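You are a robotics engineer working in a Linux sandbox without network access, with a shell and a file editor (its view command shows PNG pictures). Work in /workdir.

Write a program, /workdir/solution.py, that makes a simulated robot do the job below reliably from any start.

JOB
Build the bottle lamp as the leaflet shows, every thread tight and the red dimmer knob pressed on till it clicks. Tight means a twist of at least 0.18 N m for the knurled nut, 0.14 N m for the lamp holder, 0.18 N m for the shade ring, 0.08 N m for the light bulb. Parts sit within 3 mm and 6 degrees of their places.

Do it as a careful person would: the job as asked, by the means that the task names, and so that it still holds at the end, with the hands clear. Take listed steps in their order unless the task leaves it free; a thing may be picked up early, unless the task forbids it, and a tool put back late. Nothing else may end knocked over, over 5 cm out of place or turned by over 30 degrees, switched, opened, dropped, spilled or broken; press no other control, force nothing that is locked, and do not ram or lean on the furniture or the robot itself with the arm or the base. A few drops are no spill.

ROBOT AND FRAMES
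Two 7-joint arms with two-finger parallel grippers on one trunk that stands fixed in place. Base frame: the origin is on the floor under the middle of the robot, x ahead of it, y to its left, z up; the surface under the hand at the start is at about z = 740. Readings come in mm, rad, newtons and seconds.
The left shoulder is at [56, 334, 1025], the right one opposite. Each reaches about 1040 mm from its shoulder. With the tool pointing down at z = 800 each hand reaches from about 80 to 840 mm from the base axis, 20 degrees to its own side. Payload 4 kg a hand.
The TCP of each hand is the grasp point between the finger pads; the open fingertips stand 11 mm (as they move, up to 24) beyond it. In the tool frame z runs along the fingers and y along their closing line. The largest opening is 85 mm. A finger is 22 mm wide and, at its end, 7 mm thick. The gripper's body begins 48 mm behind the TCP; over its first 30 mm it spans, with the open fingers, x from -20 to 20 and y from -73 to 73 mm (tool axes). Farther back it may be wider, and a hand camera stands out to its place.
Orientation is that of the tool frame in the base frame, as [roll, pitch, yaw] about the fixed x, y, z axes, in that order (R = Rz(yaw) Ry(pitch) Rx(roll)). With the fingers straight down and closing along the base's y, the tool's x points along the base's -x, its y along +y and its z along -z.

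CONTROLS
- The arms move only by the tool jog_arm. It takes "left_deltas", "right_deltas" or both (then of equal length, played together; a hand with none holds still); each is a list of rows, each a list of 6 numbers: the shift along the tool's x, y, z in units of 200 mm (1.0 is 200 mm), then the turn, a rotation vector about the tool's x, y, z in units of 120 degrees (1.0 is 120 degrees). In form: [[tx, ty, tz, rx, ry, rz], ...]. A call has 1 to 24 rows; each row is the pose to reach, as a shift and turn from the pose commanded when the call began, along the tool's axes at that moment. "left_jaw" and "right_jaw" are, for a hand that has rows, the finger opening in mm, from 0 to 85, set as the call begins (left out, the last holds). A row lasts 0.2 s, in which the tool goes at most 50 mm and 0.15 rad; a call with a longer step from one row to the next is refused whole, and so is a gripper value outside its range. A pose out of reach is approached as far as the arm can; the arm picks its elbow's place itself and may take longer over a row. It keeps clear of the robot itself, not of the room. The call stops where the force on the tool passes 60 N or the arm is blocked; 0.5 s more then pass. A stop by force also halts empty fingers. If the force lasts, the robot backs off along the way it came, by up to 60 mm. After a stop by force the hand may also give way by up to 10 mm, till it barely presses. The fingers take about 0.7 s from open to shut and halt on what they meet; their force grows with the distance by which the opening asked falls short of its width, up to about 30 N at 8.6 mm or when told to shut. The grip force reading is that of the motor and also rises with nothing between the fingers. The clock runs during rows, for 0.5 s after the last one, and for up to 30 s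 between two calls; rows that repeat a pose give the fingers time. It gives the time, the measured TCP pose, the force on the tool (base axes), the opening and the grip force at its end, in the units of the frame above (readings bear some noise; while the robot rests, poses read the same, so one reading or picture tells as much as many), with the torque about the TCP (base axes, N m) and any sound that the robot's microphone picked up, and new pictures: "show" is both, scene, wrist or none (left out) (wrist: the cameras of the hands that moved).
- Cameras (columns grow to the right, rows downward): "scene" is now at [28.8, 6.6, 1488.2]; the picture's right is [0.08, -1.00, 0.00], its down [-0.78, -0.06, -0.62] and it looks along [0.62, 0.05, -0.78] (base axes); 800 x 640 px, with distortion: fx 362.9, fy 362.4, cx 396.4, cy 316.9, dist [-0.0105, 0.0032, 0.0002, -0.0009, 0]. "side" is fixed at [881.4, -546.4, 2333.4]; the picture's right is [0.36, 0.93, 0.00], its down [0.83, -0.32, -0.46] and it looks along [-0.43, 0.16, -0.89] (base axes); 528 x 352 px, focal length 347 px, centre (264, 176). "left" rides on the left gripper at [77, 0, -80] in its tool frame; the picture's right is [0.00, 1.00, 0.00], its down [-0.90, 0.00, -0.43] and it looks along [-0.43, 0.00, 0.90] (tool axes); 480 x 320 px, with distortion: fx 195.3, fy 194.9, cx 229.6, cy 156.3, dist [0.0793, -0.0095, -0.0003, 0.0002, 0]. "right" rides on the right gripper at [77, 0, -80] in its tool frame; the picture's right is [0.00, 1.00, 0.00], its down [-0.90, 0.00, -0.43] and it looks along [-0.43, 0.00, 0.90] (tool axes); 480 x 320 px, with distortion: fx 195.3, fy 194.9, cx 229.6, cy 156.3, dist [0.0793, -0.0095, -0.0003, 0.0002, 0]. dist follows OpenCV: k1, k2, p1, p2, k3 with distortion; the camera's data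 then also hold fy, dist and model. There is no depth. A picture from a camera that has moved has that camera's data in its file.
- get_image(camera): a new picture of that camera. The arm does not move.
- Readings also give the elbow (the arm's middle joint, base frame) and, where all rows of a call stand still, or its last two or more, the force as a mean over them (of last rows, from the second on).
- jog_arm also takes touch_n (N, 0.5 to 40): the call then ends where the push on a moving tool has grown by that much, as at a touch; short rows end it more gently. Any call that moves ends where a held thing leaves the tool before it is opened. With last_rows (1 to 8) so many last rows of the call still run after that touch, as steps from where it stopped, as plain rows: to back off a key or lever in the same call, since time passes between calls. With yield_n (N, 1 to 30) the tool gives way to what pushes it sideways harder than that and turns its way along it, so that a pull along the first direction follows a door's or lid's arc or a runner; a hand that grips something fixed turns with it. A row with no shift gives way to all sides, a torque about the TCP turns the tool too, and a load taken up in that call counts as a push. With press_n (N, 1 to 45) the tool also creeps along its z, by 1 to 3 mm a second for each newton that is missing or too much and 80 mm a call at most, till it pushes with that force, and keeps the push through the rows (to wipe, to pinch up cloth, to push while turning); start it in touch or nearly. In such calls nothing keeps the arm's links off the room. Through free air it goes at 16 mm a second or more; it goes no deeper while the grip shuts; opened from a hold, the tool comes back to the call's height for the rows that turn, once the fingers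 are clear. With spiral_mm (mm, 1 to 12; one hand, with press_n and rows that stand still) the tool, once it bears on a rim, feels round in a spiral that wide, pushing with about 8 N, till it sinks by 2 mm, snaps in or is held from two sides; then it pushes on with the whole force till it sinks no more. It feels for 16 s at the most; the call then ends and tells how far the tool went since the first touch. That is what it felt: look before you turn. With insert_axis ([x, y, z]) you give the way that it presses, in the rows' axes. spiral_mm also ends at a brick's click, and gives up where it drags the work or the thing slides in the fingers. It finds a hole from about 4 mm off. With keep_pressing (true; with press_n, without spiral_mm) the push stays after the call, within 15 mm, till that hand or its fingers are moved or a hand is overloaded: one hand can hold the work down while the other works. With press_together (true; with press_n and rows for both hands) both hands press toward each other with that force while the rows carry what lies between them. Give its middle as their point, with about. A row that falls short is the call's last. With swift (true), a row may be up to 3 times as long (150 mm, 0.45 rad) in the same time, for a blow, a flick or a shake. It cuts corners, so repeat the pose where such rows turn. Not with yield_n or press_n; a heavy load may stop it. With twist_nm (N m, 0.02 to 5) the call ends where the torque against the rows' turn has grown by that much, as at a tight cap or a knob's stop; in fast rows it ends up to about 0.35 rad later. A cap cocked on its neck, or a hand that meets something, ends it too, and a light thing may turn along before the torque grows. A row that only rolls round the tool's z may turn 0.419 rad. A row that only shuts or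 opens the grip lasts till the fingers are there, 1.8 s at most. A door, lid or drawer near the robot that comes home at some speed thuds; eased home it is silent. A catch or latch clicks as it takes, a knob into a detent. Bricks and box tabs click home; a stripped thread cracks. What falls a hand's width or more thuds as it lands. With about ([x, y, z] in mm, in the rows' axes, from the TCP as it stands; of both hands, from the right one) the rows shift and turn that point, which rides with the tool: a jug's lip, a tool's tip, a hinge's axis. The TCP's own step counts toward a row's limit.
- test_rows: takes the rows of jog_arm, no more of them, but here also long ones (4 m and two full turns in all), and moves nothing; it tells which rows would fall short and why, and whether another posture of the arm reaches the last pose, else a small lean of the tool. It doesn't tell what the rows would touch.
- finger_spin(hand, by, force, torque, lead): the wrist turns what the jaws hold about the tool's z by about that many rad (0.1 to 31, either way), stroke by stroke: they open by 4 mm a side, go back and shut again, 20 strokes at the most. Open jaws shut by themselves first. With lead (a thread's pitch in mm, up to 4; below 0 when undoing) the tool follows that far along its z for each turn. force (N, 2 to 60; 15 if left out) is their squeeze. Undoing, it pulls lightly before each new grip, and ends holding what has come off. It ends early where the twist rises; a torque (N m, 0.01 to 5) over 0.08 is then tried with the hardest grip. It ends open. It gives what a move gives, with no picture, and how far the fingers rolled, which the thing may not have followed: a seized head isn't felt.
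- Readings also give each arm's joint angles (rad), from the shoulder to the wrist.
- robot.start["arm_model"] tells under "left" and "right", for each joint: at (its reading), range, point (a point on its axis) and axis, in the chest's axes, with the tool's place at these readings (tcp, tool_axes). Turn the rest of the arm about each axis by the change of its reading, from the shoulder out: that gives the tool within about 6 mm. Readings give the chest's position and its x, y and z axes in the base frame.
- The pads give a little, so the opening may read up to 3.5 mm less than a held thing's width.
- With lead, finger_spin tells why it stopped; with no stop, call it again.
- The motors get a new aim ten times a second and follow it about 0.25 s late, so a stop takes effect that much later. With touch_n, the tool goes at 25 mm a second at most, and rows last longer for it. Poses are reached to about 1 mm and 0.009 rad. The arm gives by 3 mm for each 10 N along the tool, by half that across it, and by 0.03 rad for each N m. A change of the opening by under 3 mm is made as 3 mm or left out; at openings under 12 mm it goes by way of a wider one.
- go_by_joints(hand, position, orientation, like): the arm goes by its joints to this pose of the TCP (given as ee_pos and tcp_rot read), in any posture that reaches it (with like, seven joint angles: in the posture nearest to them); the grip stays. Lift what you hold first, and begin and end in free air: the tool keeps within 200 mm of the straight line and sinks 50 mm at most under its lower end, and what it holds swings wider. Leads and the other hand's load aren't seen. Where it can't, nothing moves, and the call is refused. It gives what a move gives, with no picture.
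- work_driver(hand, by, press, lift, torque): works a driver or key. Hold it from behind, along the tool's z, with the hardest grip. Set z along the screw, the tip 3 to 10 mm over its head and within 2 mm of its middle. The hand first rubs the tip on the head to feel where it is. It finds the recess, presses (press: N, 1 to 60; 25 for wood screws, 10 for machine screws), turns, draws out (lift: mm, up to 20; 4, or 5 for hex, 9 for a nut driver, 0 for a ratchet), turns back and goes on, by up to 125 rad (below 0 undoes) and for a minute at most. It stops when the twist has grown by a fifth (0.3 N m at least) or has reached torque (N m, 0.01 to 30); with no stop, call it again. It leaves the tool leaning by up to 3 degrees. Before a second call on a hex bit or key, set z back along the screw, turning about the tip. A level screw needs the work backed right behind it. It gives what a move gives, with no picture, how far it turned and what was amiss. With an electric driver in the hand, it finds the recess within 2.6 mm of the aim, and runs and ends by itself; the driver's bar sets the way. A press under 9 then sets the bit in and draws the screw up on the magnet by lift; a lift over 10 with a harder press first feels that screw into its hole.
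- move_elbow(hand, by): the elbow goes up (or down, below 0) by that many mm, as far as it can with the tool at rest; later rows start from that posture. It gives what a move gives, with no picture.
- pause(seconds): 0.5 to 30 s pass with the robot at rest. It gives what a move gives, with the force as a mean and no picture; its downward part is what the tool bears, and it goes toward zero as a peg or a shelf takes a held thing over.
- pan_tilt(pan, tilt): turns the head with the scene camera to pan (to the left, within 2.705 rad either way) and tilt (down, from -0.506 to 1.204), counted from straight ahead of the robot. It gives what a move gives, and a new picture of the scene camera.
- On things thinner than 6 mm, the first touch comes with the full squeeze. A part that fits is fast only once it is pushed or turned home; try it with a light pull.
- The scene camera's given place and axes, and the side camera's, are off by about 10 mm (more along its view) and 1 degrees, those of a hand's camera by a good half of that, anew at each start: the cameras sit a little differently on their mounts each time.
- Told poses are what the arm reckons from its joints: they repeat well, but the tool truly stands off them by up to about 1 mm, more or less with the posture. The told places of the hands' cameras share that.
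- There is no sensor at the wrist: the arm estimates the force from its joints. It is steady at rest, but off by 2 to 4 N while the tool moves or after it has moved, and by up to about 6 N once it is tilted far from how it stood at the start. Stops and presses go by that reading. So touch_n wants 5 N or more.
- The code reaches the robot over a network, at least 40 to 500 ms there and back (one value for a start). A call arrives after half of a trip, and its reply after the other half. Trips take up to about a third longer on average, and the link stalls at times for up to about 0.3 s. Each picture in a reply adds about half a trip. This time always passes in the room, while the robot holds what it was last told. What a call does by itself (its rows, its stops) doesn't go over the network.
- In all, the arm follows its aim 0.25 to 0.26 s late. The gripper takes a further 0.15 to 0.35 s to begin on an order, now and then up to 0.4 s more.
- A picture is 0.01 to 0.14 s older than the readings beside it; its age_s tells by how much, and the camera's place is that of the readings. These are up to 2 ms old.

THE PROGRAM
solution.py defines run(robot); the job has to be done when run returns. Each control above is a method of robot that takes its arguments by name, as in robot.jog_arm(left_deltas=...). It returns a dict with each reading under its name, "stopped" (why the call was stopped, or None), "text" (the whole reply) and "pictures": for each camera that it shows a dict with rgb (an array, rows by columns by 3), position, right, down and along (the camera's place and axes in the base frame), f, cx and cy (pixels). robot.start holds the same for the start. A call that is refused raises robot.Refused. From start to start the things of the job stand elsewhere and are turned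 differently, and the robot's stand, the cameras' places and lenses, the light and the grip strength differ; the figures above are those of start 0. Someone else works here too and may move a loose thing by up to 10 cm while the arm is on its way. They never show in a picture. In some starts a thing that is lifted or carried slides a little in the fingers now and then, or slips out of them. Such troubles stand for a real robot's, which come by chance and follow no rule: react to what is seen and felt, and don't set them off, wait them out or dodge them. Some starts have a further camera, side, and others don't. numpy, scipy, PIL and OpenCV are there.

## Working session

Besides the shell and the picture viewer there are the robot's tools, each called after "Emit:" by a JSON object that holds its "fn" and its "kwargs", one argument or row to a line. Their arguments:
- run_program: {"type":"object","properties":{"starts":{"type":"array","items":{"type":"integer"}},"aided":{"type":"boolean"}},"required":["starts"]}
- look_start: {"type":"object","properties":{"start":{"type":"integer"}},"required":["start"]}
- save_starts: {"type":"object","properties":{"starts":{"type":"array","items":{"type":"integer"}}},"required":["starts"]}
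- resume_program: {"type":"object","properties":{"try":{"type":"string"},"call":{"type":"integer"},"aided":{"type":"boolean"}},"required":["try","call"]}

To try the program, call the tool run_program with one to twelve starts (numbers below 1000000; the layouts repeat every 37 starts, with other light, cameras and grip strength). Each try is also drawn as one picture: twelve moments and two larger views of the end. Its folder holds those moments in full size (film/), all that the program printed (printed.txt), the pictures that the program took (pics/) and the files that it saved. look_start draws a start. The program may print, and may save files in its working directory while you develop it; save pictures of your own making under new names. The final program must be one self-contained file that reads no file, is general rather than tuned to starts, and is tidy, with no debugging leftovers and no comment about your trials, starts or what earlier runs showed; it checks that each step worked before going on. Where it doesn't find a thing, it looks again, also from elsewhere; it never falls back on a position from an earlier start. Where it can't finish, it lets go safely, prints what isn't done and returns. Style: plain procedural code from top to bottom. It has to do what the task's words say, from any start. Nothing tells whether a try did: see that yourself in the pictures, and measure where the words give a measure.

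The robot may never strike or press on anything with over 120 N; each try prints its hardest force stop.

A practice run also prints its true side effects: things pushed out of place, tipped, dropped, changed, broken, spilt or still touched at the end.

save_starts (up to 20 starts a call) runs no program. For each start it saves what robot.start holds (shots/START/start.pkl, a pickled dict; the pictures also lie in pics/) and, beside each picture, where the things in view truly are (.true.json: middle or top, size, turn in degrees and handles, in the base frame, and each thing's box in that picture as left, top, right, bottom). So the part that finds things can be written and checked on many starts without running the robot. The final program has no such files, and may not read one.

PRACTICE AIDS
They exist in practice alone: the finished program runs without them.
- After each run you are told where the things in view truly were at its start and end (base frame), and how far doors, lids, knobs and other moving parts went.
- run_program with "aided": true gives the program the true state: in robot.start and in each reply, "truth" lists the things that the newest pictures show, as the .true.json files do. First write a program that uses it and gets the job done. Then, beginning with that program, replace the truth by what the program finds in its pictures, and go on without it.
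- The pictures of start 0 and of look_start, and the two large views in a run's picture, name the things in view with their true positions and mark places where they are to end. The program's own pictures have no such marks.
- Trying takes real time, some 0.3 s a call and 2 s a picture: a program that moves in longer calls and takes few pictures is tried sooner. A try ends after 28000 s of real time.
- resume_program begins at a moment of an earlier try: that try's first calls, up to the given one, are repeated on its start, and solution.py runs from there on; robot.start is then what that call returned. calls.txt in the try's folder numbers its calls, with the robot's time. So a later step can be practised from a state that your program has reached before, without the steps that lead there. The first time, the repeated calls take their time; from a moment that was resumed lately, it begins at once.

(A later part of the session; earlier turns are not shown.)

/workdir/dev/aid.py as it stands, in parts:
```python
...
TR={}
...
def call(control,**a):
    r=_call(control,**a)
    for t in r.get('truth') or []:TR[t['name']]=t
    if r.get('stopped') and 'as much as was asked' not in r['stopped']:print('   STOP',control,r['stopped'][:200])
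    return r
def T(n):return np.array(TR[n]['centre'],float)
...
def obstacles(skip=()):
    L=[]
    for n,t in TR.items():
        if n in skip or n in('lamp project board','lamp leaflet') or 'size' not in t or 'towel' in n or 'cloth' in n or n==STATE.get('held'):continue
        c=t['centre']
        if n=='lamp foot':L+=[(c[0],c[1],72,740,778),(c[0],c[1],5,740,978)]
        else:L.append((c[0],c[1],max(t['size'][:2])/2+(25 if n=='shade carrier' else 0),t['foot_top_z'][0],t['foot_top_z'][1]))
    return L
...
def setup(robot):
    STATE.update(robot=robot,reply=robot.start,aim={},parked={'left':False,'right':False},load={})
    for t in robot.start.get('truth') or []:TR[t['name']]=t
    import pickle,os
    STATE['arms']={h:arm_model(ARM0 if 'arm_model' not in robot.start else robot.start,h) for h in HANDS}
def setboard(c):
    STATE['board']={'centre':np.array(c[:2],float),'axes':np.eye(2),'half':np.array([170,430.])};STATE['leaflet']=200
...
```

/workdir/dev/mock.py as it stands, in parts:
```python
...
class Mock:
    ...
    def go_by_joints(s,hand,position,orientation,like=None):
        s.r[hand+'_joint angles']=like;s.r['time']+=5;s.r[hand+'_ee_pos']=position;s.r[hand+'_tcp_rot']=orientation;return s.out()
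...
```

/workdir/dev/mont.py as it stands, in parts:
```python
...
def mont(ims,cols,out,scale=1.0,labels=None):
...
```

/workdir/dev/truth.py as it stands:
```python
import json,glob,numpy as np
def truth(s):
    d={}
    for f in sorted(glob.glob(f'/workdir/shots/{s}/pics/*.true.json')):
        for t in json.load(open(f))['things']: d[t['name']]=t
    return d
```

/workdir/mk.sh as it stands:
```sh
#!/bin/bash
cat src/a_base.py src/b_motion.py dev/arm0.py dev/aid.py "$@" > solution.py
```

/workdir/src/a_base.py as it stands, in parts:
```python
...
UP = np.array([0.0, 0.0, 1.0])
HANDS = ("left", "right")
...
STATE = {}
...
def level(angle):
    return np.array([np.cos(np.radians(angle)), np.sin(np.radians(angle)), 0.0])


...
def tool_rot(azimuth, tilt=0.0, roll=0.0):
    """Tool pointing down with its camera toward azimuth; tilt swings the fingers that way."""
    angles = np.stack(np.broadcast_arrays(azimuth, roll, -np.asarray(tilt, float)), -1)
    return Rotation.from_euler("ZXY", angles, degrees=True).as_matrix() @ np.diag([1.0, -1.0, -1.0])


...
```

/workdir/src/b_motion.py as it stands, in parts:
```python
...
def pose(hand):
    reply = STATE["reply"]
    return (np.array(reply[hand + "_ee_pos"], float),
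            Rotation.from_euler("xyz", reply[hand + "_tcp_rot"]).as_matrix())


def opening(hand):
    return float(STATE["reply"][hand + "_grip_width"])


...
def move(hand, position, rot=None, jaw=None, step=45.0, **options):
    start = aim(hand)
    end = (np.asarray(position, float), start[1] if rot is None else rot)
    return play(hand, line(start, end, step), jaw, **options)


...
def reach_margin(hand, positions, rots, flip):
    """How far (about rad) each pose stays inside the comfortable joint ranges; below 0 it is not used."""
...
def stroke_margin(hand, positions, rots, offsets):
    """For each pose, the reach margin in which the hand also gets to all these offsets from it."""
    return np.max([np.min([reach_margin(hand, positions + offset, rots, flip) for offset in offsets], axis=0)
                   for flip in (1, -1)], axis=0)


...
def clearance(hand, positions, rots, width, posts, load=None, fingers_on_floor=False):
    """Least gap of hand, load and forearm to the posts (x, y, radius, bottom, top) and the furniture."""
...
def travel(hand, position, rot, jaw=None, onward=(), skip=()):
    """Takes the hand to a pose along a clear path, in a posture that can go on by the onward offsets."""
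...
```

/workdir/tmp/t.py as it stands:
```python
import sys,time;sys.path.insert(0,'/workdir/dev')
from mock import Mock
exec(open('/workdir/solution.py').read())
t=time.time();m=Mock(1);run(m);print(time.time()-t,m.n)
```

View /workdir/runs/016_start18/film.png

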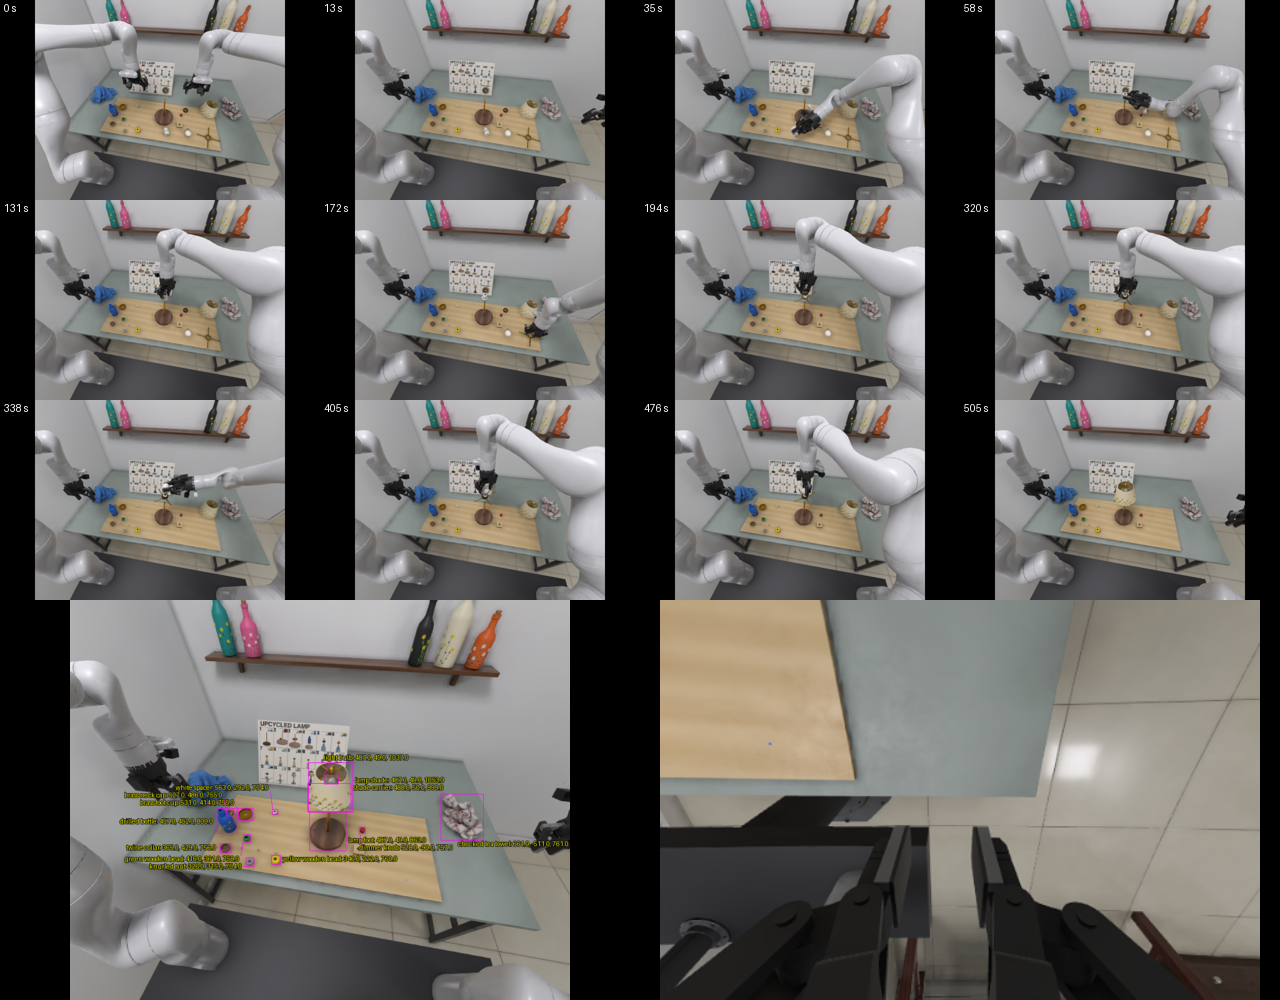

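```bash
cd /workdir && python - <<'EOF'
import sys,pickle,numpy as np;sys.path.insert(0,'dev')
from truth import truth
for s in range(37):
    t=truth(s);st=pickle.load(open(f'shots/{s}/start.pkl','rb'))
    print(s,t.get('lamp project board',{}).get('centre'),t.get('lamp leaflet',{}).get('centre'),t.get('lamp leaflet',{}).get('yaw'),np.round(st['left_ee_pos']),np.round(st['right_ee_pos']),st['head pan, tilt'])
print({k:(v if k!='rgb' else 0) for k,v in st['pictures']['left'].items()})
EOF
```

```text
0 [619.0, 84.0, 752.0] None None [ 444.  314. 1072.] [ 534. -102. 1015.] [0.077, 0.899]
1 [522.0, 72.0, 752.0] None None [ 466.  279. 1097.] [ 525. -140. 1015.] [0.065, 1.035]
2 [472.0, 72.0, 752.0] None None [ 479.  258. 1042.] [ 456.  -60. 1021.] [0.023, 0.963]
3 [472.0, 72.0, 752.0] None None [ 438.  322. 1050.] [ 374.  -44. 1053.] [0.229, 1.115]
4 [572.0, -28.0, 752.0] None None [ 502.  206. 1054.] [ 482. -252. 1029.] [-0.056, 0.803]
5 [564.0, -37.0, 752.0] None None [ 516.  173. 1015.] [ 417. -193. 1088.] [-0.157, 0.866]
6 [622.0, 72.0, 752.0] None None [ 474.  267. 1084.] [ 451.  -90. 1075.] [0.045, 0.881]
7 [569.0, 75.0, 752.0] None None [ 535.  328. 1011.] [ 442. -127. 1079.] [0.009, 0.857]
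8 [522.0, -78.0, 752.0] None None [ 426.  174. 1084.] [ 457. -295. 1045.] [-0.058, 0.92]
9 [572.0, 122.0, 752.0] None None [ 448.  439. 1105.] [ 374.  -43. 1093.] [0.131, 0.922]
10 None [785.0, 188.0, 873.0] -85.0 [ 518.  164. 1028.] [ 478. -259. 1074.] [-0.042, 1.038]
11 [622.0, -28.0, 752.0] None None [ 516.  172. 1035.] [ 503. -206. 1048.] [-0.117, 0.874]
12 [522.0, 72.0, 752.0] None None [ 437.  323. 1094.] [ 531. -115. 1024.] [0.014, 0.916]
13 [522.0, 22.0, 752.0] None None [ 500.  214. 1024.] [ 497. -221. 1061.] [0.066, 0.824]
14 [572.0, 22.0, 752.0] None None [ 488.  238. 1021.] [ 445. -116. 1099.] [-0.134, 0.819]
15 [622.0, 122.0, 752.0] None None [ 505.  372. 1014.] [ 526. -134. 1015.] [0.115, 0.86]
16 [528.0, -30.0, 752.0] None None [ 445.  114. 1085.] [ 416. -196. 1094.] [-0.087, 0.96]
17 [519.0, -17.0, 752.0] None None [ 448.  104. 1076.] [ 450. -303. 1067.] [0.0, 0.97]
18 [467.0, 72.0, 752.0] None None [ 493.  229. 1037.] [ 528. -128. 1018.] [0.155, 0.846]
19 [572.0, 72.0, 752.0] None None [ 512.  362. 1036.] [ 449.  -96. 1107.] [0.049, 0.925]
20 [472.0, 29.0, 752.0] None None [ 486.  244. 1005.] [ 449. -101. 1034.] [-0.007, 0.991]
21 [622.0, -28.0, 752.0] None None [ 494.  227. 1023.] [ 518. -168. 1035.] [-0.14, 0.881]
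22 [522.0, 72.0, 752.0] None None [ 467.  278. 1087.] [ 444. -123. 1094.] [0.045, 0.958]
23 [572.0, 122.0, 752.0] None None [ 453.  366. 1047.] [ 453.  -76. 1070.] [0.164, 0.846]
24 [419.0, 10.0, 752.0] None None [ 479.  257. 1071.] [ 485. -246. 1077.] [-0.145, 1.038]
25 [572.0, 122.0, 752.0] None None [ 446.  310. 1089.] [ 532. -112. 1003.] [0.066, 0.899]
26 [622.0, 122.0, 752.0] None None [ 428.  336. 1093.] [ 453.  -73. 1102.] [0.138, 0.874]
27 [472.0, 72.0, 752.0] None None [ 436.  325. 1093.] [ 525. -140. 1015.] [0.105, 0.997]
28 [525.0, -75.0, 752.0] None None [ 515.  173. 1042.] [ 509. -189. 1007.] [-0.08, 0.941]
29 None [794.0, 148.0, 873.0] -100.0 [ 512.  183. 1011.] [ 483. -249. 1018.] [-0.08, 0.922]
30 None [770.0, 150.0, 873.0] -74.0 [ 482.  322. 1014.] [ 425. -176. 1076.] [-0.169, 1.08]
31 [572.0, 22.0, 752.0] None None [ 463.  284. 1026.] [ 448. -104. 1084.] [0.031, 0.888]
32 [516.0, 72.0, 752.0] None None [ 507.  397. 1059.] [ 375.  -33. 1061.] [0.047, 0.948]
33 [572.0, 72.0, 752.0] None None [ 438.  322. 1085.] [ 441. -131. 1093.] [0.154, 0.892]
34 [570.0, 32.0, 752.0] None None [ 539.  307. 1018.] [ 445. -117. 1074.] [-0.091, 0.785]
35 [522.0, 72.0, 752.0] None None [ 410.  210. 1086.] [ 451.  -90. 1057.] [0.103, 0.958]
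36 [628.0, 125.0, 752.0] None None [ 437.  323. 1068.] [ 451.  -89. 1053.] [0.161, 0.874]
{'position': array([ 360.3,  322.5, 1147.2]), 'right': array([-0.0013,  1.    , -0.0043]), 'down': array([0.9018, 0.0031, 0.4323]), 'along': array([ 0.4323, -0.0033, -0.9018]), 'f': 195.3, 'cx': 229.6, 'cy': 156.3, 'fy': 194.9, 'dist': array([ 0.0793, -0.0095, -0.0003,  0.0002,  0.    ]), 'model': 'radial', 'age_s': 0.037, 'rgb': 0}
```

```bash
cd /workdir && cat > dev/exp6.py <<'EOF'
import pickle
LOG=[]
def snap(h,tag):
    r=call('get_image',camera=h)
    LOG.append(dict(tag=tag,cam=h,pic=r['pictures'][h],pose=pose(h) if h in HANDS else None,w=opening(h) if h in HANDS else None,truth={t['name']:t for t in r.get('truth') or []},time=STATE['reply']['time']))
def cam_pose(c,az,tilt):
    R=tool_rot(az,tilt);return np.array(c,float)-R@[77,0,-80],R
def run(robot):
    setup(robot)
    setboard(T('lamp project board') if 'lamp project board' in TR else [430,0])
    try:
        for h in HANDS:
            p,R=pose(h);move(h,[p[0],p[1],max(p[2],1085)],jaw=0)
            go_by_joints(h,np.array([370,500*(1 if h=='left' else -1),1085.]),tool_rot(0));STATE['parked'][h]=True
        snap('scene','scene')
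        for h,s in(('left',1),('right',-1)):
            for c,az,tilt in(((520,290*s,1165),0,25),((440,150*s,1130),-60*s,8),((560,260*s,1150),-75*s,50),((450,240*s,1150),40*s,25)):
                travel(h,*cam_pose(c,az,tilt));snap(h,'survey')
        snap('scene','scene2')
        for n,t in list(TR.items()):
            if 'size' not in t or n in('lamp project board','lamp leaflet') or 'towel' in n or 'cloth' in n:continue
            c=T(n);h='left' if c[1]>T('lamp foot')[1]-1 else 'right'
            top=c+[0,0,t['size'][2]/2] if t['tilt']<40 else c+[0,0,15]
            if n=='lamp foot':todo=[(top,30),(c+52*level(t['yaw']-90)-[0,0,70],25)]
            else:todo=[(top,np.random.choice([0,15,30,30,50]))]
            for g,tilt in todo:
                best=None
                for az in range(-180,180,15):
                  for tl in(tilt,30,45):
                    R=tool_rot(az,tl);p=g+[0,0,50]-R[:,2]*12
                    rm=stroke_margin(h,p[None],R[None],[0*UP])[0];cl=clearance(h,p[None],R[None],60,obstacles())[0]
                    sc=min(cl,20)+min(rm,0.25)*60-(100 if rm<0 else 0)-(5 if tl!=tilt else 0)+np.random.rand()*2+(3 if reach_margin(h,p[None],R[None],1)[0]>0.1 else 0)
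                    if best is None or sc>best[0]:best=(sc,p,R,cl,rm)
                if best[3]<10 or best[4]<0:print('skip',n,best[3:]);continue
                try:
                    travel(h,best[1],best[2],jaw=min(85,t['size'][0]+20) if t['size'][0]<70 else 40);snap(h,n)
                except StepFailed as e:print('FAIL',n,e)
    finally:
        pickle.dump(LOG,open('log.pkl','wb'))
EOF
./mk.sh dev/exp6.py; sed -i 's/return {.pictures.:{}}/return {"pictures":{camera:0}}/' dev/mock.py; sed -i 's/Mock(1)/Mock(int(sys.argv[1]))/' tmp/t.py; for s in 0 25 30; do python tmp/t.py $s; done; rm -f log.pkl
```

```text
2.70184588432312 38
skip lamp holder (np.float64(4.952351514816286), np.float64(0.40627871347625055))
2.6692333221435547 39
2.789139986038208 51
```

Emit:
{"fn": "run_program", "kwargs": {
  "starts": [0,2,9,14,15,22,25,28,30,33,17,5],
  "aided": true
}}

```text
start 0: the program ran to its end; ended at 156 s after 73 calls; force stops 0; side effects: none; picture: runs/017_start0/film.png
truly, at the start (base frame, mm): lamp foot middle [562.0, 79.0, 863.0], turned 94.0 degrees; brass foot cup middle [603.0, 310.0, 755.0], turned 179.0 degrees; drilled bottle middle [500.0, 221.0, 809.0], turned 153.0 degrees; twine collar middle [599.0, 402.0, 756.0], turned 159.0 degrees; brass neck cap middle [717.0, 232.0, 755.0], turned 148.0 degrees; yellow wooden bead middle [479.0, 404.0, 760.0], turned 124.0 degrees; white spacer middle [529.0, 446.0, 754.0], turned -73.0 degrees; green wooden bead middle [644.0, 242.0, 758.0], turned -87.0 degrees; shade carrier middle [528.0, -322.0, 755.0], turned -102.0 degrees; lamp shade middle [716.0, -273.0, 807.0], turned 76.0 degrees; knurled nut middle [478.0, 337.0, 754.0], turned -162.0 degrees; lamp holder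 middle [480.0, -54.0, 768.0], turned -66.0 degrees; shade ring middle [458.0, -183.0, 755.0], turned 73.0 degrees; light bulb middle [588.0, -66.0, 783.0], turned -90.0 degrees; dimmer knob middle [739.0, 95.0, 757.0], turned -136.0 degrees; lamp project board middle [619.0, 84.0, 752.0], turned -90.0 degrees
truly, at the end (base frame, mm): lamp foot middle [562.0, 79.0, 863.0], turned 94.0 degrees; brass foot cup middle [603.0, 310.0, 755.0], turned 179.0 degrees; drilled bottle middle [500.0, 221.0, 809.0], turned 153.0 degrees; twine collar middle [599.0, 402.0, 756.0], turned 159.0 degrees; brass neck cap middle [717.0, 232.0, 755.0], turned 148.0 degrees; yellow wooden bead middle [479.0, 404.0, 760.0], turned 124.0 degrees; green wooden bead middle [644.0, 242.0, 758.0], turned -87.0 degrees; shade carrier middle [528.0, -322.0, 755.0], turned -102.0 degrees; lamp shade middle [716.0, -273.0, 807.0], turned 76.0 degrees; lamp holder middle [480.0, -54.0, 768.0], turned -66.0 degrees; shade ring middle [458.0, -183.0, 755.0], turned 73.0 degrees; light bulb middle [588.0, -66.0, 783.0], turned -90.0 degrees; dimmer knob middle [739.0, 95.0, 757.0], turned -136.0 degrees; lamp project board middle [619.0, 84.0, 752.0], turned -90.0 degrees; lamp leaflet middle [997.0, 151.0, 873.0], turned -76.0 degrees

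start 2: the program ran to its end; ended at 146 s after 66 calls; force stops 0; side effects: none; picture: runs/017_start2/film.png
truly, at the start (base frame, mm): lamp foot middle [563.0, 53.0, 863.0], turned 12.0 degrees; brass foot cup middle [475.0, 257.0, 755.0], turned -96.0 degrees; drilled bottle middle [572.0, 232.0, 809.0], turned -90.0 degrees; twine collar middle [450.0, 381.0, 756.0], turned 145.0 degrees; brass neck cap middle [367.0, 390.0, 755.0], turned 71.0 degrees; yellow wooden bead middle [533.0, 324.0, 760.0], turned 51.0 degrees; white spacer middle [354.0, 338.0, 754.0], turned -15.0 degrees; green wooden bead middle [502.0, 460.0, 758.0], turned 80.0 degrees; shade carrier middle [398.0, -259.0, 755.0], turned 144.0 degrees; lamp shade middle [620.0, -312.0, 805.0], turned -16.0 degrees; knurled nut middle [380.0, 445.0, 754.0], turned 128.0 degrees; lamp holder middle [530.0, -134.0, 768.0], turned -117.0 degrees; shade ring middle [298.0, 11.0, 754.0], turned -159.0 degrees; light bulb middle [390.0, -70.0, 765.0], turned -114.0 degrees; dimmer knob middle [611.0, -61.0, 757.0], turned -18.0 degrees; lamp project board middle [472.0, 72.0, 752.0], turned -90.0 degrees
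truly, at the end (base frame, mm): lamp foot middle [563.0, 53.0, 863.0], turned 12.0 degrees; brass foot cup middle [475.0, 257.0, 755.0], turned -96.0 degrees; drilled bottle middle [572.0, 232.0, 809.0], turned -90.0 degrees; twine collar middle [450.0, 381.0, 756.0], turned 145.0 degrees; brass neck cap middle [367.0, 390.0, 755.0], turned 71.0 degrees; yellow wooden bead middle [533.0, 324.0, 760.0], turned 51.0 degrees; white spacer middle [354.0, 338.0, 754.0], turned -15.0 degrees; green wooden bead middle [502.0, 460.0, 758.0], turned 80.0 degrees; shade carrier middle [398.0, -259.0, 755.0], turned 144.0 degrees; lamp shade middle [620.0, -312.0, 805.0], turned -16.0 degrees; knurled nut middle [380.0, 445.0, 754.0], turned 128.0 degrees; lamp holder middle [530.0, -134.0, 768.0], turned -117.0 degrees; shade ring middle [298.0, 11.0, 754.0], turned -159.0 degrees; light bulb middle [390.0, -70.0, 765.0], turned -114.0 degrees; dimmer knob middle [611.0, -61.0, 757.0], turned -18.0 degrees; lamp project board middle [472.0, 72.0, 752.0], turned -90.0 degrees

start 9: the program ran to its end; ended at 158 s after 74 calls; force stops 0; side effects: none; picture: runs/017_start9/film.png
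truly, at the start (base frame, mm): lamp foot middle [569.0, 125.0, 863.0], turned -171.0 degrees; brass foot cup middle [578.0, 467.0, 755.0], turned -88.0 degrees; drilled bottle middle [668.0, 333.0, 809.0], turned -13.0 degrees; twine collar middle [585.0, 397.0, 756.0], turned 110.0 degrees; brass neck cap middle [585.0, 341.0, 755.0], turned -90.0 degrees; yellow wooden bead middle [427.0, 369.0, 760.0], turned -127.0 degrees; white spacer middle [673.0, 456.0, 754.0], turned -53.0 degrees; green wooden bead middle [537.0, 539.0, 758.0], turned 8.0 degrees; shade carrier middle [453.0, -160.0, 755.0], turned -72.0 degrees; lamp shade middle [673.0, -202.0, 807.0], turned -66.0 degrees; knurled nut middle [411.0, 427.0, 754.0], turned 82.0 degrees; lamp holder middle [392.0, -42.0, 761.0], turned 41.0 degrees; shade ring middle [421.0, 212.0, 755.0], turned 178.0 degrees; light bulb middle [707.0, 154.0, 765.0], turned 114.0 degrees; dimmer knob middle [719.0, -16.0, 757.0], turned -7.0 degrees; lamp project board middle [572.0, 122.0, 752.0], turned -90.0 degrees
truly, at the end (base frame, mm): lamp foot middle [569.0, 125.0, 863.0], turned -171.0 degrees; brass foot cup middle [578.0, 467.0, 755.0], turned -88.0 degrees; drilled bottle middle [668.0, 333.0, 809.0], turned -13.0 degrees; twine collar middle [585.0, 397.0, 756.0], turned 110.0 degrees; brass neck cap middle [585.0, 341.0, 755.0], turned -90.0 degrees; yellow wooden bead middle [427.0, 369.0, 760.0], turned -127.0 degrees; white spacer middle [673.0, 456.0, 754.0], turned -53.0 degrees; green wooden bead middle [537.0, 539.0, 758.0], turned 8.0 degrees; shade carrier middle [453.0, -160.0, 755.0], turned -72.0 degrees; lamp shade middle [673.0, -202.0, 807.0], turned -66.0 degrees; knurled nut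 middle [411.0, 427.0, 754.0], turned 82.0 degrees; lamp holder middle [392.0, -42.0, 761.0], turned 41.0 degrees; shade ring middle [421.0, 212.0, 755.0], turned 178.0 degrees; light bulb middle [707.0, 154.0, 765.0], turned 114.0 degrees; dimmer knob middle [719.0, -16.0, 757.0], turned -7.0 degrees; lamp project board middle [572.0, 122.0, 752.0], turned -90.0 degrees

start 14: the program ran to its end; ended at 173 s after 72 calls; force stops 0; side effects: none; picture: runs/017_start14/film.png
truly, at the start (base frame, mm): lamp foot middle [557.0, 8.0, 863.0], turned 85.0 degrees; brass foot cup middle [539.0, 184.0, 755.0], turned -172.0 degrees; drilled bottle middle [606.0, 278.0, 809.0], turned 151.0 degrees; twine collar middle [608.0, 416.0, 756.0], turned -171.0 degrees; brass neck cap middle [665.0, 391.0, 755.0], turned 121.0 degrees; yellow wooden bead middle [527.0, 299.0, 760.0], turned -131.0 degrees; white spacer middle [615.0, 341.0, 754.0], turned 97.0 degrees; green wooden bead middle [517.0, 384.0, 758.0], turned -93.0 degrees; shade carrier middle [449.0, -305.0, 755.0], turned 126.0 degrees; lamp shade middle [733.0, -369.0, 805.0], turned 36.0 degrees; knurled nut middle [432.0, 335.0, 754.0], turned 101.0 degrees; lamp holder middle [411.0, -33.0, 768.0], turned 94.0 degrees; shade ring middle [732.0, -184.0, 755.0], turned 60.0 degrees; light bulb middle [577.0, -121.0, 771.0], turned -53.0 degrees; dimmer knob middle [714.0, 73.0, 757.0], turned -28.0 degrees; lamp project board middle [572.0, 22.0, 752.0], turned -90.0 degrees
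truly, at the end (base frame, mm): lamp foot middle [557.0, 8.0, 863.0], turned 85.0 degrees; brass foot cup middle [539.0, 184.0, 755.0], turned -172.0 degrees; drilled bottle middle [606.0, 278.0, 809.0], turned 151.0 degrees; twine collar middle [608.0, 416.0, 756.0], turned -171.0 degrees; brass neck cap middle [665.0, 391.0, 755.0], turned 121.0 degrees; yellow wooden bead middle [527.0, 299.0, 760.0], turned -131.0 degrees; white spacer middle [615.0, 341.0, 754.0], turned 97.0 degrees; green wooden bead middle [517.0, 384.0, 758.0], turned -93.0 degrees; shade carrier middle [449.0, -305.0, 755.0], turned 126.0 degrees; lamp shade middle [733.0, -369.0, 805.0], turned 36.0 degrees; knurled nut middle [432.0, 335.0, 754.0], turned 101.0 degrees; lamp holder middle [411.0, -33.0, 768.0], turned 94.0 degrees; shade ring middle [732.0, -184.0, 755.0], turned 60.0 degrees; light bulb middle [577.0, -121.0, 771.0], turned -53.0 degrees; dimmer knob middle [714.0, 73.0, 757.0], turned -28.0 degrees; lamp project board middle [572.0, 22.0, 752.0], turned -90.0 degrees

start 15: the program ran to its end; ended at 168 s after 77 calls; force stops 0; side effects: none; picture: runs/017_start15/film.png
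truly, at the start (base frame, mm): lamp foot middle [599.0, 136.0, 863.0], turned -30.0 degrees; brass foot cup middle [558.0, 530.0, 755.0], turned -114.0 degrees; drilled bottle middle [722.0, 484.0, 809.0], turned 168.0 degrees; twine collar middle [711.0, 289.0, 756.0], turned 30.0 degrees; brass neck cap middle [663.0, 348.0, 755.0], turned 104.0 degrees; yellow wooden bead middle [483.0, 379.0, 760.0], turned -72.0 degrees; white spacer middle [531.0, 437.0, 754.0], turned 123.0 degrees; green wooden bead middle [597.0, 460.0, 758.0], turned -45.0 degrees; shade carrier middle [535.0, -271.0, 755.0], turned -73.0 degrees; lamp shade middle [721.0, -292.0, 807.0], turned -167.0 degrees; knurled nut middle [658.0, 487.0, 754.0], turned 77.0 degrees; lamp holder middle [494.0, -94.0, 768.0], turned 132.0 degrees; shade ring middle [732.0, -114.0, 755.0], turned -1.0 degrees; light bulb middle [797.0, -64.0, 763.0], turned 49.0 degrees; dimmer knob middle [562.0, -4.0, 757.0], turned -161.0 degrees; lamp project board middle [622.0, 122.0, 752.0], turned -90.0 degrees
truly, at the end (base frame, mm): lamp foot middle [599.0, 136.0, 863.0], turned -30.0 degrees; brass foot cup middle [558.0, 530.0, 755.0], turned -114.0 degrees; drilled bottle middle [722.0, 484.0, 809.0], turned 168.0 degrees; twine collar middle [711.0, 289.0, 756.0], turned 30.0 degrees; brass neck cap middle [663.0, 348.0, 755.0], turned 104.0 degrees; yellow wooden bead middle [483.0, 379.0, 760.0], turned -72.0 degrees; white spacer middle [531.0, 437.0, 754.0], turned 123.0 degrees; green wooden bead middle [615.0, 389.0, 758.0], turned -45.0 degrees; shade carrier middle [535.0, -271.0, 755.0], turned -73.0 degrees; lamp shade middle [721.0, -292.0, 807.0], turned -167.0 degrees; knurled nut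 middle [658.0, 487.0, 754.0], turned 77.0 degrees; lamp holder middle [494.0, -94.0, 768.0], turned 132.0 degrees; light bulb middle [797.0, -64.0, 763.0], turned 49.0 degrees; dimmer knob middle [562.0, -4.0, 757.0], turned -161.0 degrees; lamp project board middle [622.0, 122.0, 752.0], turned -90.0 degrees

start 22: the program ran to its end; ended at 164 s after 70 calls; force stops 0; side effects: none; picture: runs/017_start22/film.png
truly, at the start (base frame, mm): lamp foot middle [504.0, 55.0, 863.0], turned 175.0 degrees; brass foot cup middle [619.0, 220.0, 755.0], turned -40.0 degrees; drilled bottle middle [619.0, 461.0, 809.0], turned 11.0 degrees; twine collar middle [527.0, 349.0, 756.0], turned -84.0 degrees; brass neck cap middle [454.0, 401.0, 755.0], turned 7.0 degrees; yellow wooden bead middle [532.0, 447.0, 760.0], turned 45.0 degrees; white spacer middle [341.0, 271.0, 750.0], turned -87.0 degrees; green wooden bead middle [580.0, 376.0, 758.0], turned 25.0 degrees; shade carrier middle [466.0, -286.0, 755.0], turned 37.0 degrees; lamp shade middle [677.0, -314.0, 805.0], turned -160.0 degrees; knurled nut middle [385.0, 396.0, 754.0], turned -135.0 degrees; lamp holder middle [576.0, -160.0, 768.0], turned -131.0 degrees; shade ring middle [353.0, 140.0, 755.0], turned 68.0 degrees; light bulb middle [653.0, 120.0, 765.0], turned 111.0 degrees; dimmer knob middle [635.0, -20.0, 757.0], turned -154.0 degrees; lamp project board middle [522.0, 72.0, 752.0], turned -90.0 degrees
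truly, at the end (base frame, mm): lamp foot middle [504.0, 55.0, 863.0], turned 176.0 degrees; brass foot cup middle [619.0, 220.0, 755.0], turned -40.0 degrees; drilled bottle middle [619.0, 461.0, 809.0], turned 12.0 degrees; twine collar middle [527.0, 349.0, 756.0], turned -84.0 degrees; brass neck cap middle [454.0, 401.0, 755.0], turned 7.0 degrees; yellow wooden bead middle [532.0, 447.0, 760.0], turned 45.0 degrees; white spacer middle [341.0, 271.0, 750.0], turned -87.0 degrees; green wooden bead middle [580.0, 376.0, 758.0], turned 25.0 degrees; shade carrier middle [466.0, -286.0, 755.0], turned 37.0 degrees; lamp shade middle [774.0, -326.0, 798.0], turned -170.0 degrees; knurled nut middle [385.0, 396.0, 754.0], turned -135.0 degrees; lamp holder middle [578.0, -162.0, 768.0], turned -102.0 degrees; shade ring middle [353.0, 140.0, 755.0], turned 68.0 degrees; light bulb middle [655.0, 121.0, 765.0], turned 87.0 degrees; dimmer knob middle [635.0, -20.0, 757.0], turned -154.0 degrees; lamp project board middle [522.0, 72.0, 752.0], turned -90.0 degrees

start 25: the program ran to its end; ended at 126 s after 61 calls; force stops 0; side effects: none; picture: runs/017_start25/film.png
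truly, at the start (base frame, mm): lamp foot middle [610.0, 105.0, 863.0], turned -74.0 degrees; brass foot cup middle [572.0, 282.0, 755.0], turned -90.0 degrees; drilled bottle middle [664.0, 478.0, 809.0], turned 148.0 degrees; twine collar middle [481.0, 317.0, 756.0], turned 131.0 degrees; brass neck cap middle [615.0, 363.0, 755.0], turned -92.0 degrees; yellow wooden bead middle [495.0, 440.0, 760.0], turned -56.0 degrees; white spacer middle [421.0, 403.0, 754.0], turned 135.0 degrees; green wooden bead middle [530.0, 522.0, 758.0], turned -164.0 degrees; shade carrier middle [456.0, -280.0, 755.0], turned -47.0 degrees; lamp shade middle [644.0, -292.0, 807.0], turned 94.0 degrees; knurled nut middle [584.0, 483.0, 754.0], turned 160.0 degrees; lamp holder middle [805.0, 57.0, 759.0], turned -179.0 degrees; shade ring middle [696.0, -144.0, 755.0], turned 156.0 degrees; light bulb middle [640.0, -23.0, 765.0], turned -20.0 degrees; dimmer knob middle [694.0, -48.0, 757.0], turned -23.0 degrees; lamp project board middle [572.0, 122.0, 752.0], turned -90.0 degrees
truly, at the end (base frame, mm): lamp foot middle [610.0, 105.0, 863.0], turned -74.0 degrees; brass foot cup middle [572.0, 282.0, 755.0], turned -90.0 degrees; drilled bottle middle [664.0, 478.0, 809.0], turned 148.0 degrees; twine collar middle [481.0, 317.0, 756.0], turned 131.0 degrees; brass neck cap middle [615.0, 363.0, 755.0], turned -92.0 degrees; yellow wooden bead middle [495.0, 440.0, 760.0], turned -56.0 degrees; white spacer middle [421.0, 403.0, 754.0], turned 135.0 degrees; green wooden bead middle [530.0, 522.0, 758.0], turned -164.0 degrees; shade carrier middle [456.0, -280.0, 755.0], turned -47.0 degrees; lamp shade middle [644.0, -292.0, 807.0], turned 94.0 degrees; knurled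 nut middle [584.0, 483.0, 754.0], turned 160.0 degrees; lamp holder middle [805.0, 57.0, 759.0], turned -179.0 degrees; shade ring middle [696.0, -144.0, 755.0], turned 156.0 degrees; light bulb middle [640.0, -23.0, 765.0], turned -20.0 degrees; dimmer knob middle [694.0, -48.0, 757.0], turned -23.0 degrees; lamp project board middle [572.0, 122.0, 752.0], turned -90.0 degrees
skip lamp holder (np.float64(4.952351514816286), np.float64(0.40627871347625055))

start 28: the program ran to its end; ended at 158 s after 69 calls; force stops 0; side effects: none; picture: runs/017_start28/film.png
truly, at the start (base frame, mm): lamp foot middle [598.0, -58.0, 863.0], turned 95.0 degrees; brass foot cup middle [526.0, 85.0, 755.0], turned -90.0 degrees; drilled bottle middle [618.0, 181.0, 809.0], turned 137.0 degrees; twine collar middle [576.0, 321.0, 756.0], turned -33.0 degrees; brass neck cap middle [387.0, 107.0, 755.0], turned 173.0 degrees; yellow wooden bead middle [514.0, 334.0, 760.0], turned 5.0 degrees; white spacer middle [365.0, 255.0, 754.0], turned -1.0 degrees; green wooden bead middle [401.0, 317.0, 758.0], turned 0.0 degrees; shade carrier middle [447.0, -414.0, 755.0], turned -80.0 degrees; lamp shade middle [604.0, -429.0, 807.0], turned -7.0 degrees; knurled nut middle [611.0, 81.0, 754.0], turned 1.0 degrees; lamp holder middle [340.0, -248.0, 765.0], turned -171.0 degrees; shade ring middle [368.0, -129.0, 755.0], turned 176.0 degrees; light bulb middle [689.0, -248.0, 763.0], turned -21.0 degrees; dimmer knob middle [584.0, -204.0, 757.0], turned 116.0 degrees; lamp project board middle [525.0, -75.0, 752.0], turned -90.0 degrees
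truly, at the end (base frame, mm): lamp foot middle [598.0, -58.0, 863.0], turned 95.0 degrees; brass foot cup middle [526.0, 85.0, 755.0], turned -90.0 degrees; drilled bottle middle [618.0, 181.0, 809.0], turned 137.0 degrees; twine collar middle [576.0, 321.0, 756.0], turned -33.0 degrees; brass neck cap middle [387.0, 107.0, 755.0], turned 173.0 degrees; yellow wooden bead middle [514.0, 334.0, 760.0], turned 5.0 degrees; white spacer middle [365.0, 255.0, 754.0], turned -1.0 degrees; green wooden bead middle [401.0, 317.0, 758.0], turned 0.0 degrees; shade carrier middle [447.0, -414.0, 755.0], turned -80.0 degrees; lamp shade middle [604.0, -429.0, 807.0], turned -7.0 degrees; knurled nut middle [611.0, 81.0, 754.0], turned 1.0 degrees; lamp holder middle [340.0, -248.0, 765.0], turned -171.0 degrees; shade ring middle [368.0, -129.0, 755.0], turned 176.0 degrees; light bulb middle [689.0, -248.0, 763.0], turned -21.0 degrees; dimmer knob middle [584.0, -204.0, 757.0], turned 116.0 degrees; lamp project board middle [525.0, -75.0, 752.0], turned -90.0 degrees
skip lamp foot (np.float64(7.949735641479492), np.float64(0.5043705971518448))

start 30: the program ran to its end; ended at 181 s after 74 calls; force stops 0; side effects: none; picture: runs/017_start30/film.png
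truly, at the start (base frame, mm): lamp foot middle [357.0, 33.0, 863.0], turned 11.0 degrees; brass foot cup middle [391.0, 202.0, 755.0], turned 1.0 degrees; drilled bottle middle [522.0, 182.0, 809.0], turned -90.0 degrees; twine collar middle [517.0, 415.0, 756.0], turned -95.0 degrees; brass neck cap middle [265.0, 200.0, 755.0], turned -70.0 degrees; yellow wooden bead middle [409.0, 313.0, 760.0], turned 65.0 degrees; white spacer middle [272.0, 252.0, 754.0], turned -61.0 degrees; green wooden bead middle [476.0, 342.0, 758.0], turned 144.0 degrees; shade carrier middle [308.0, -348.0, 755.0], turned -177.0 degrees; lamp shade middle [501.0, -322.0, 807.0], turned -173.0 degrees; knurled nut middle [344.0, 407.0, 754.0], turned 31.0 degrees; lamp holder middle [236.0, -148.0, 763.0], turned -152.0 degrees; shade ring middle [324.0, -188.0, 755.0], turned -6.0 degrees; light bulb middle [519.0, -54.0, 765.0], turned 120.0 degrees; dimmer knob middle [572.0, -157.0, 757.0], turned 46.0 degrees; lamp leaflet middle [770.0, 150.0, 873.0], turned -74.0 degrees
truly, at the end (base frame, mm): lamp foot middle [357.0, 33.0, 863.0], turned 11.0 degrees; brass foot cup middle [391.0, 202.0, 755.0], turned 1.0 degrees; drilled bottle middle [522.0, 182.0, 809.0], turned -90.0 degrees; twine collar middle [517.0, 415.0, 756.0], turned -95.0 degrees; brass neck cap middle [265.0, 200.0, 755.0], turned -70.0 degrees; yellow wooden bead middle [409.0, 313.0, 760.0], turned 65.0 degrees; white spacer middle [272.0, 252.0, 754.0], turned -61.0 degrees; green wooden bead middle [476.0, 342.0, 758.0], turned 144.0 degrees; shade carrier middle [308.0, -348.0, 755.0], turned -177.0 degrees; lamp shade middle [501.0, -322.0, 807.0], turned -173.0 degrees; knurled nut middle [344.0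, 407.0, 754.0], turned 31.0 degrees; lamp holder middle [236.0, -148.0, 763.0], turned -152.0 degrees; shade ring middle [324.0, -188.0, 755.0], turned -6.0 degrees; light bulb middle [519.0, -54.0, 765.0], turned 120.0 degrees; dimmer knob middle [572.0, -157.0, 757.0], turned 46.0 degrees; lamp project board middle [422.0, 22.0, 752.0], turned -90.0 degrees

start 33: the program ran to its end; ended at 162 s after 72 calls; force stops 0; side effects: none; picture: runs/017_start33/film.png
truly, at the start (base frame, mm): lamp foot middle [675.0, 85.0, 863.0], turned 156.0 degrees; brass foot cup middle [462.0, 466.0, 755.0], turned 65.0 degrees; drilled bottle middle [663.0, 337.0, 809.0], turned 42.0 degrees; twine collar middle [654.0, 443.0, 756.0], turned -115.0 degrees; brass neck cap middle [564.0, 357.0, 755.0], turned -64.0 degrees; yellow wooden bead middle [515.0, 243.0, 760.0], turned -90.0 degrees; white spacer middle [474.0, 341.0, 754.0], turned -124.0 degrees; green wooden bead middle [430.0, 357.0, 758.0], turned 176.0 degrees; shade carrier middle [512.0, -314.0, 755.0], turned -43.0 degrees; lamp shade middle [720.0, -324.0, 805.0], turned 80.0 degrees; knurled nut middle [552.0, 441.0, 754.0], turned 176.0 degrees; lamp holder middle [410.0, -167.0, 768.0], turned 63.0 degrees; shade ring middle [397.0, 74.0, 753.0], turned -131.0 degrees; light bulb middle [495.0, -27.0, 765.0], turned 59.0 degrees; dimmer knob middle [698.0, -43.0, 757.0], turned 16.0 degrees; lamp project board middle [572.0, 72.0, 752.0], turned -90.0 degrees
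truly, at the end (base frame, mm): lamp foot middle [675.0, 85.0, 863.0], turned 156.0 degrees; brass foot cup middle [462.0, 466.0, 755.0], turned 65.0 degrees; drilled bottle middle [663.0, 337.0, 809.0], turned 42.0 degrees; twine collar middle [654.0, 443.0, 756.0], turned -115.0 degrees; brass neck cap middle [564.0, 357.0, 755.0], turned -64.0 degrees; yellow wooden bead middle [515.0, 243.0, 760.0], turned -90.0 degrees; white spacer middle [474.0, 341.0, 754.0], turned -124.0 degrees; green wooden bead middle [430.0, 357.0, 758.0], turned 176.0 degrees; shade carrier middle [512.0, -314.0, 755.0], turned -43.0 degrees; lamp shade middle [720.0, -324.0, 805.0], turned 80.0 degrees; knurled nut middle [552.0, 441.0, 754.0], turned 176.0 degrees; lamp holder middle [410.0, -167.0, 768.0], turned 63.0 degrees; shade ring middle [397.0, 74.0, 753.0], turned -131.0 degrees; light bulb middle [495.0, -27.0, 765.0], turned 59.0 degrees; dimmer knob middle [698.0, -43.0, 757.0], turned 16.0 degrees; lamp project board middle [572.0, 72.0, 752.0], turned -90.0 degrees

start 17: the program ran to its end; ended at 181 s after 70 calls; force stops 0; side effects: none; picture: runs/017_start17/film.png
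truly, at the start (base frame, mm): lamp foot middle [458.0, -33.0, 863.0], turned -69.0 degrees; brass foot cup middle [602.0, 148.0, 755.0], turned -116.0 degrees; drilled bottle middle [602.0, 306.0, 809.0], turned 104.0 degrees; twine collar middle [364.0, 187.0, 756.0], turned 63.0 degrees; brass neck cap middle [567.0, 229.0, 755.0], turned -83.0 degrees; yellow wooden bead middle [461.0, 376.0, 760.0], turned 159.0 degrees; white spacer middle [471.0, 146.0, 754.0], turned 45.0 degrees; green wooden bead middle [409.0, 131.0, 758.0], turned 83.0 degrees; shade carrier middle [387.0, -331.0, 755.0], turned -106.0 degrees; lamp shade middle [602.0, -381.0, 807.0], turned -94.0 degrees; knurled nut middle [394.0, 360.0, 754.0], turned 170.0 degrees; lamp holder middle [411.0, -168.0, 775.0], turned -89.0 degrees; shade ring middle [355.0, -181.0, 755.0], turned 86.0 degrees; light bulb middle [687.0, -58.0, 763.0], turned 15.0 degrees; dimmer knob middle [620.0, -95.0, 757.0], turned -93.0 degrees; lamp project board middle [519.0, -17.0, 752.0], turned -89.0 degrees
truly, at the end (base frame, mm): lamp foot middle [458.0, -33.0, 863.0], turned -69.0 degrees; brass foot cup middle [602.0, 148.0, 755.0], turned -116.0 degrees; drilled bottle middle [602.0, 306.0, 809.0], turned 104.0 degrees; twine collar middle [364.0, 187.0, 756.0], turned 63.0 degrees; brass neck cap middle [567.0, 229.0, 755.0], turned -83.0 degrees; yellow wooden bead middle [461.0, 376.0, 760.0], turned 159.0 degrees; white spacer middle [471.0, 146.0, 754.0], turned 45.0 degrees; green wooden bead middle [409.0, 131.0, 758.0], turned 83.0 degrees; shade carrier middle [387.0, -331.0, 755.0], turned -106.0 degrees; lamp shade middle [602.0, -381.0, 807.0], turned -94.0 degrees; knurled nut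 middle [394.0, 360.0, 754.0], turned 170.0 degrees; lamp holder middle [411.0, -168.0, 775.0], turned -89.0 degrees; shade ring middle [355.0, -181.0, 755.0], turned 86.0 degrees; light bulb middle [687.0, -58.0, 763.0], turned 15.0 degrees; dimmer knob middle [620.0, -95.0, 757.0], turned -93.0 degrees; lamp project board middle [519.0, -17.0, 752.0], turned -89.0 degrees
skip shade ring (np.float64(8.970521688461304), np.float64(0.151534645583149))

start 5: the program ran to its end; ended at 164 s after 70 calls; force stops 0; side effects: none; picture: runs/017_start5/film.png
truly, at the start (base frame, mm): lamp foot middle [640.0, -55.0, 863.0], turned -115.0 degrees; brass foot cup middle [415.0, 287.0, 755.0], turned -80.0 degrees; drilled bottle middle [553.0, 179.0, 809.0], turned -32.0 degrees; twine collar middle [619.0, 379.0, 756.0], turned -68.0 degrees; brass neck cap middle [456.0, 121.0, 755.0], turned 143.0 degrees; yellow wooden bead middle [402.0, 211.0, 760.0], turned -9.0 degrees; white spacer middle [561.0, 314.0, 754.0], turned 158.0 degrees; green wooden bead middle [657.0, 122.0, 758.0], turned -44.0 degrees; shade carrier middle [433.0, -399.0, 755.0], turned -5.0 degrees; lamp shade middle [710.0, -388.0, 807.0], turned 16.0 degrees; knurled nut middle [662.0, 298.0, 754.0], turned -31.0 degrees; lamp holder middle [440.0, -217.0, 768.0], turned 104.0 degrees; shade ring middle [645.0, -248.0, 755.0], turned 11.0 degrees; light bulb middle [484.0, -94.0, 765.0], turned 108.0 degrees; dimmer knob middle [485.0, -169.0, 757.0], turned -63.0 degrees; lamp project board middle [564.0, -37.0, 752.0], turned -91.0 degrees
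truly, at the end (base frame, mm): lamp foot middle [640.0, -55.0, 863.0], turned -115.0 degrees; brass foot cup middle [415.0, 287.0, 755.0], turned -80.0 degrees; drilled bottle middle [553.0, 179.0, 809.0], turned -32.0 degrees; twine collar middle [619.0, 379.0, 756.0], turned -68.0 degrees; brass neck cap middle [456.0, 121.0, 755.0], turned 143.0 degrees; yellow wooden bead middle [402.0, 211.0, 760.0], turned -9.0 degrees; white spacer middle [561.0, 314.0, 754.0], turned 158.0 degrees; green wooden bead middle [657.0, 122.0, 758.0], turned -44.0 degrees; shade carrier middle [433.0, -399.0, 755.0], turned -5.0 degrees; lamp shade middle [710.0, -388.0, 807.0], turned 16.0 degrees; knurled nut middle [662.0, 298.0, 754.0], turned -31.0 degrees; lamp holder middle [440.0, -217.0, 768.0], turned 104.0 degrees; shade ring middle [645.0, -248.0, 755.0], turned 11.0 degrees; light bulb middle [484.0, -94.0, 765.0], turned 108.0 degrees; dimmer knob middle [485.0, -169.0, 757.0], turned -63.0 degrees; lamp project board middle [564.0, -37.0, 752.0], turned -91.0 degrees
```

```bash
cd /workdir; ls -l runs/017*/log.pkl | cut -c20-; tail -n 5 runs/017*/printed.txt | cut -c1-200
```

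```text
agent 14210959 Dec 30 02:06 runs/017_start0/log.pkl
agent 14211711 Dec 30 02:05 runs/017_start14/log.pkl
agent 14211727 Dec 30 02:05 runs/017_start15/log.pkl
agent 13748249 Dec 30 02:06 runs/017_start17/log.pkl
agent 14213291 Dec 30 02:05 runs/017_start2/log.pkl
agent 14212305 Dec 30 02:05 runs/017_start22/log.pkl
agent 13748219 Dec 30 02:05 runs/017_start25/log.pkl
agent 13748968 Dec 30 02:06 runs/017_start28/log.pkl
agent 14213916 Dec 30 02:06 runs/017_start30/log.pkl
agent 14212192 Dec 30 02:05 runs/017_start33/log.pkl
agent 14211983 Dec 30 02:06 runs/017_start5/log.pkl
agent 14211876 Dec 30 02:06 runs/017_start9/log.pkl
==> runs/017_start0/printed.txt <==

==> runs/017_start14/printed.txt <==

==> runs/017_start15/printed.txt <==

==> runs/017_start17/printed.txt <==
skip shade ring (np.float64(8.970521688461304), np.float64(0.151534645583149))

==> runs/017_start2/printed.txt <==

==> runs/017_start22/printed.txt <==

==> runs/017_start25/printed.txt <==
skip lamp holder (np.float64(4.952351514816286), np.float64(0.40627871347625055))

==> runs/017_start28/printed.txt <==
skip lamp foot (np.float64(7.949735641479492), np.float64(0.5043705971518448))

==> runs/017_start30/printed.txt <==

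==> runs/017_start33/printed.txt <==

==> runs/017_start5/printed.txt <==

==> runs/017_start9/printed.txt <==
```

```bash
cd /workdir && cat > dev/data.py <<'EOF'
import pickle,glob,numpy as np
STARTS=[0,2,9,14,15,22,25,28,30,33,17,5]
def load(s,run='017'):
    L=pickle.load(open(f'/workdir/runs/{run}_start{s}/log.pkl','rb'))
    T={}
    for e in L:
        for n,t in e['truth'].items():T.setdefault(n,t)
    for e in L:
        T={**T,**e['truth']};e['all']=T
    return L
EOF
python - <<'EOF'
import sys;sys.path.insert(0,'dev')
from data import *;from mont import mont
L=[e for e in load(2) if e['cam']!='scene']
mont([e['pic']['rgb'][:,:,::-1].copy() for e in L],4,'tmp/a.png',1,[e['tag'] for e in L])
EOF
```

```text
(no output)
```

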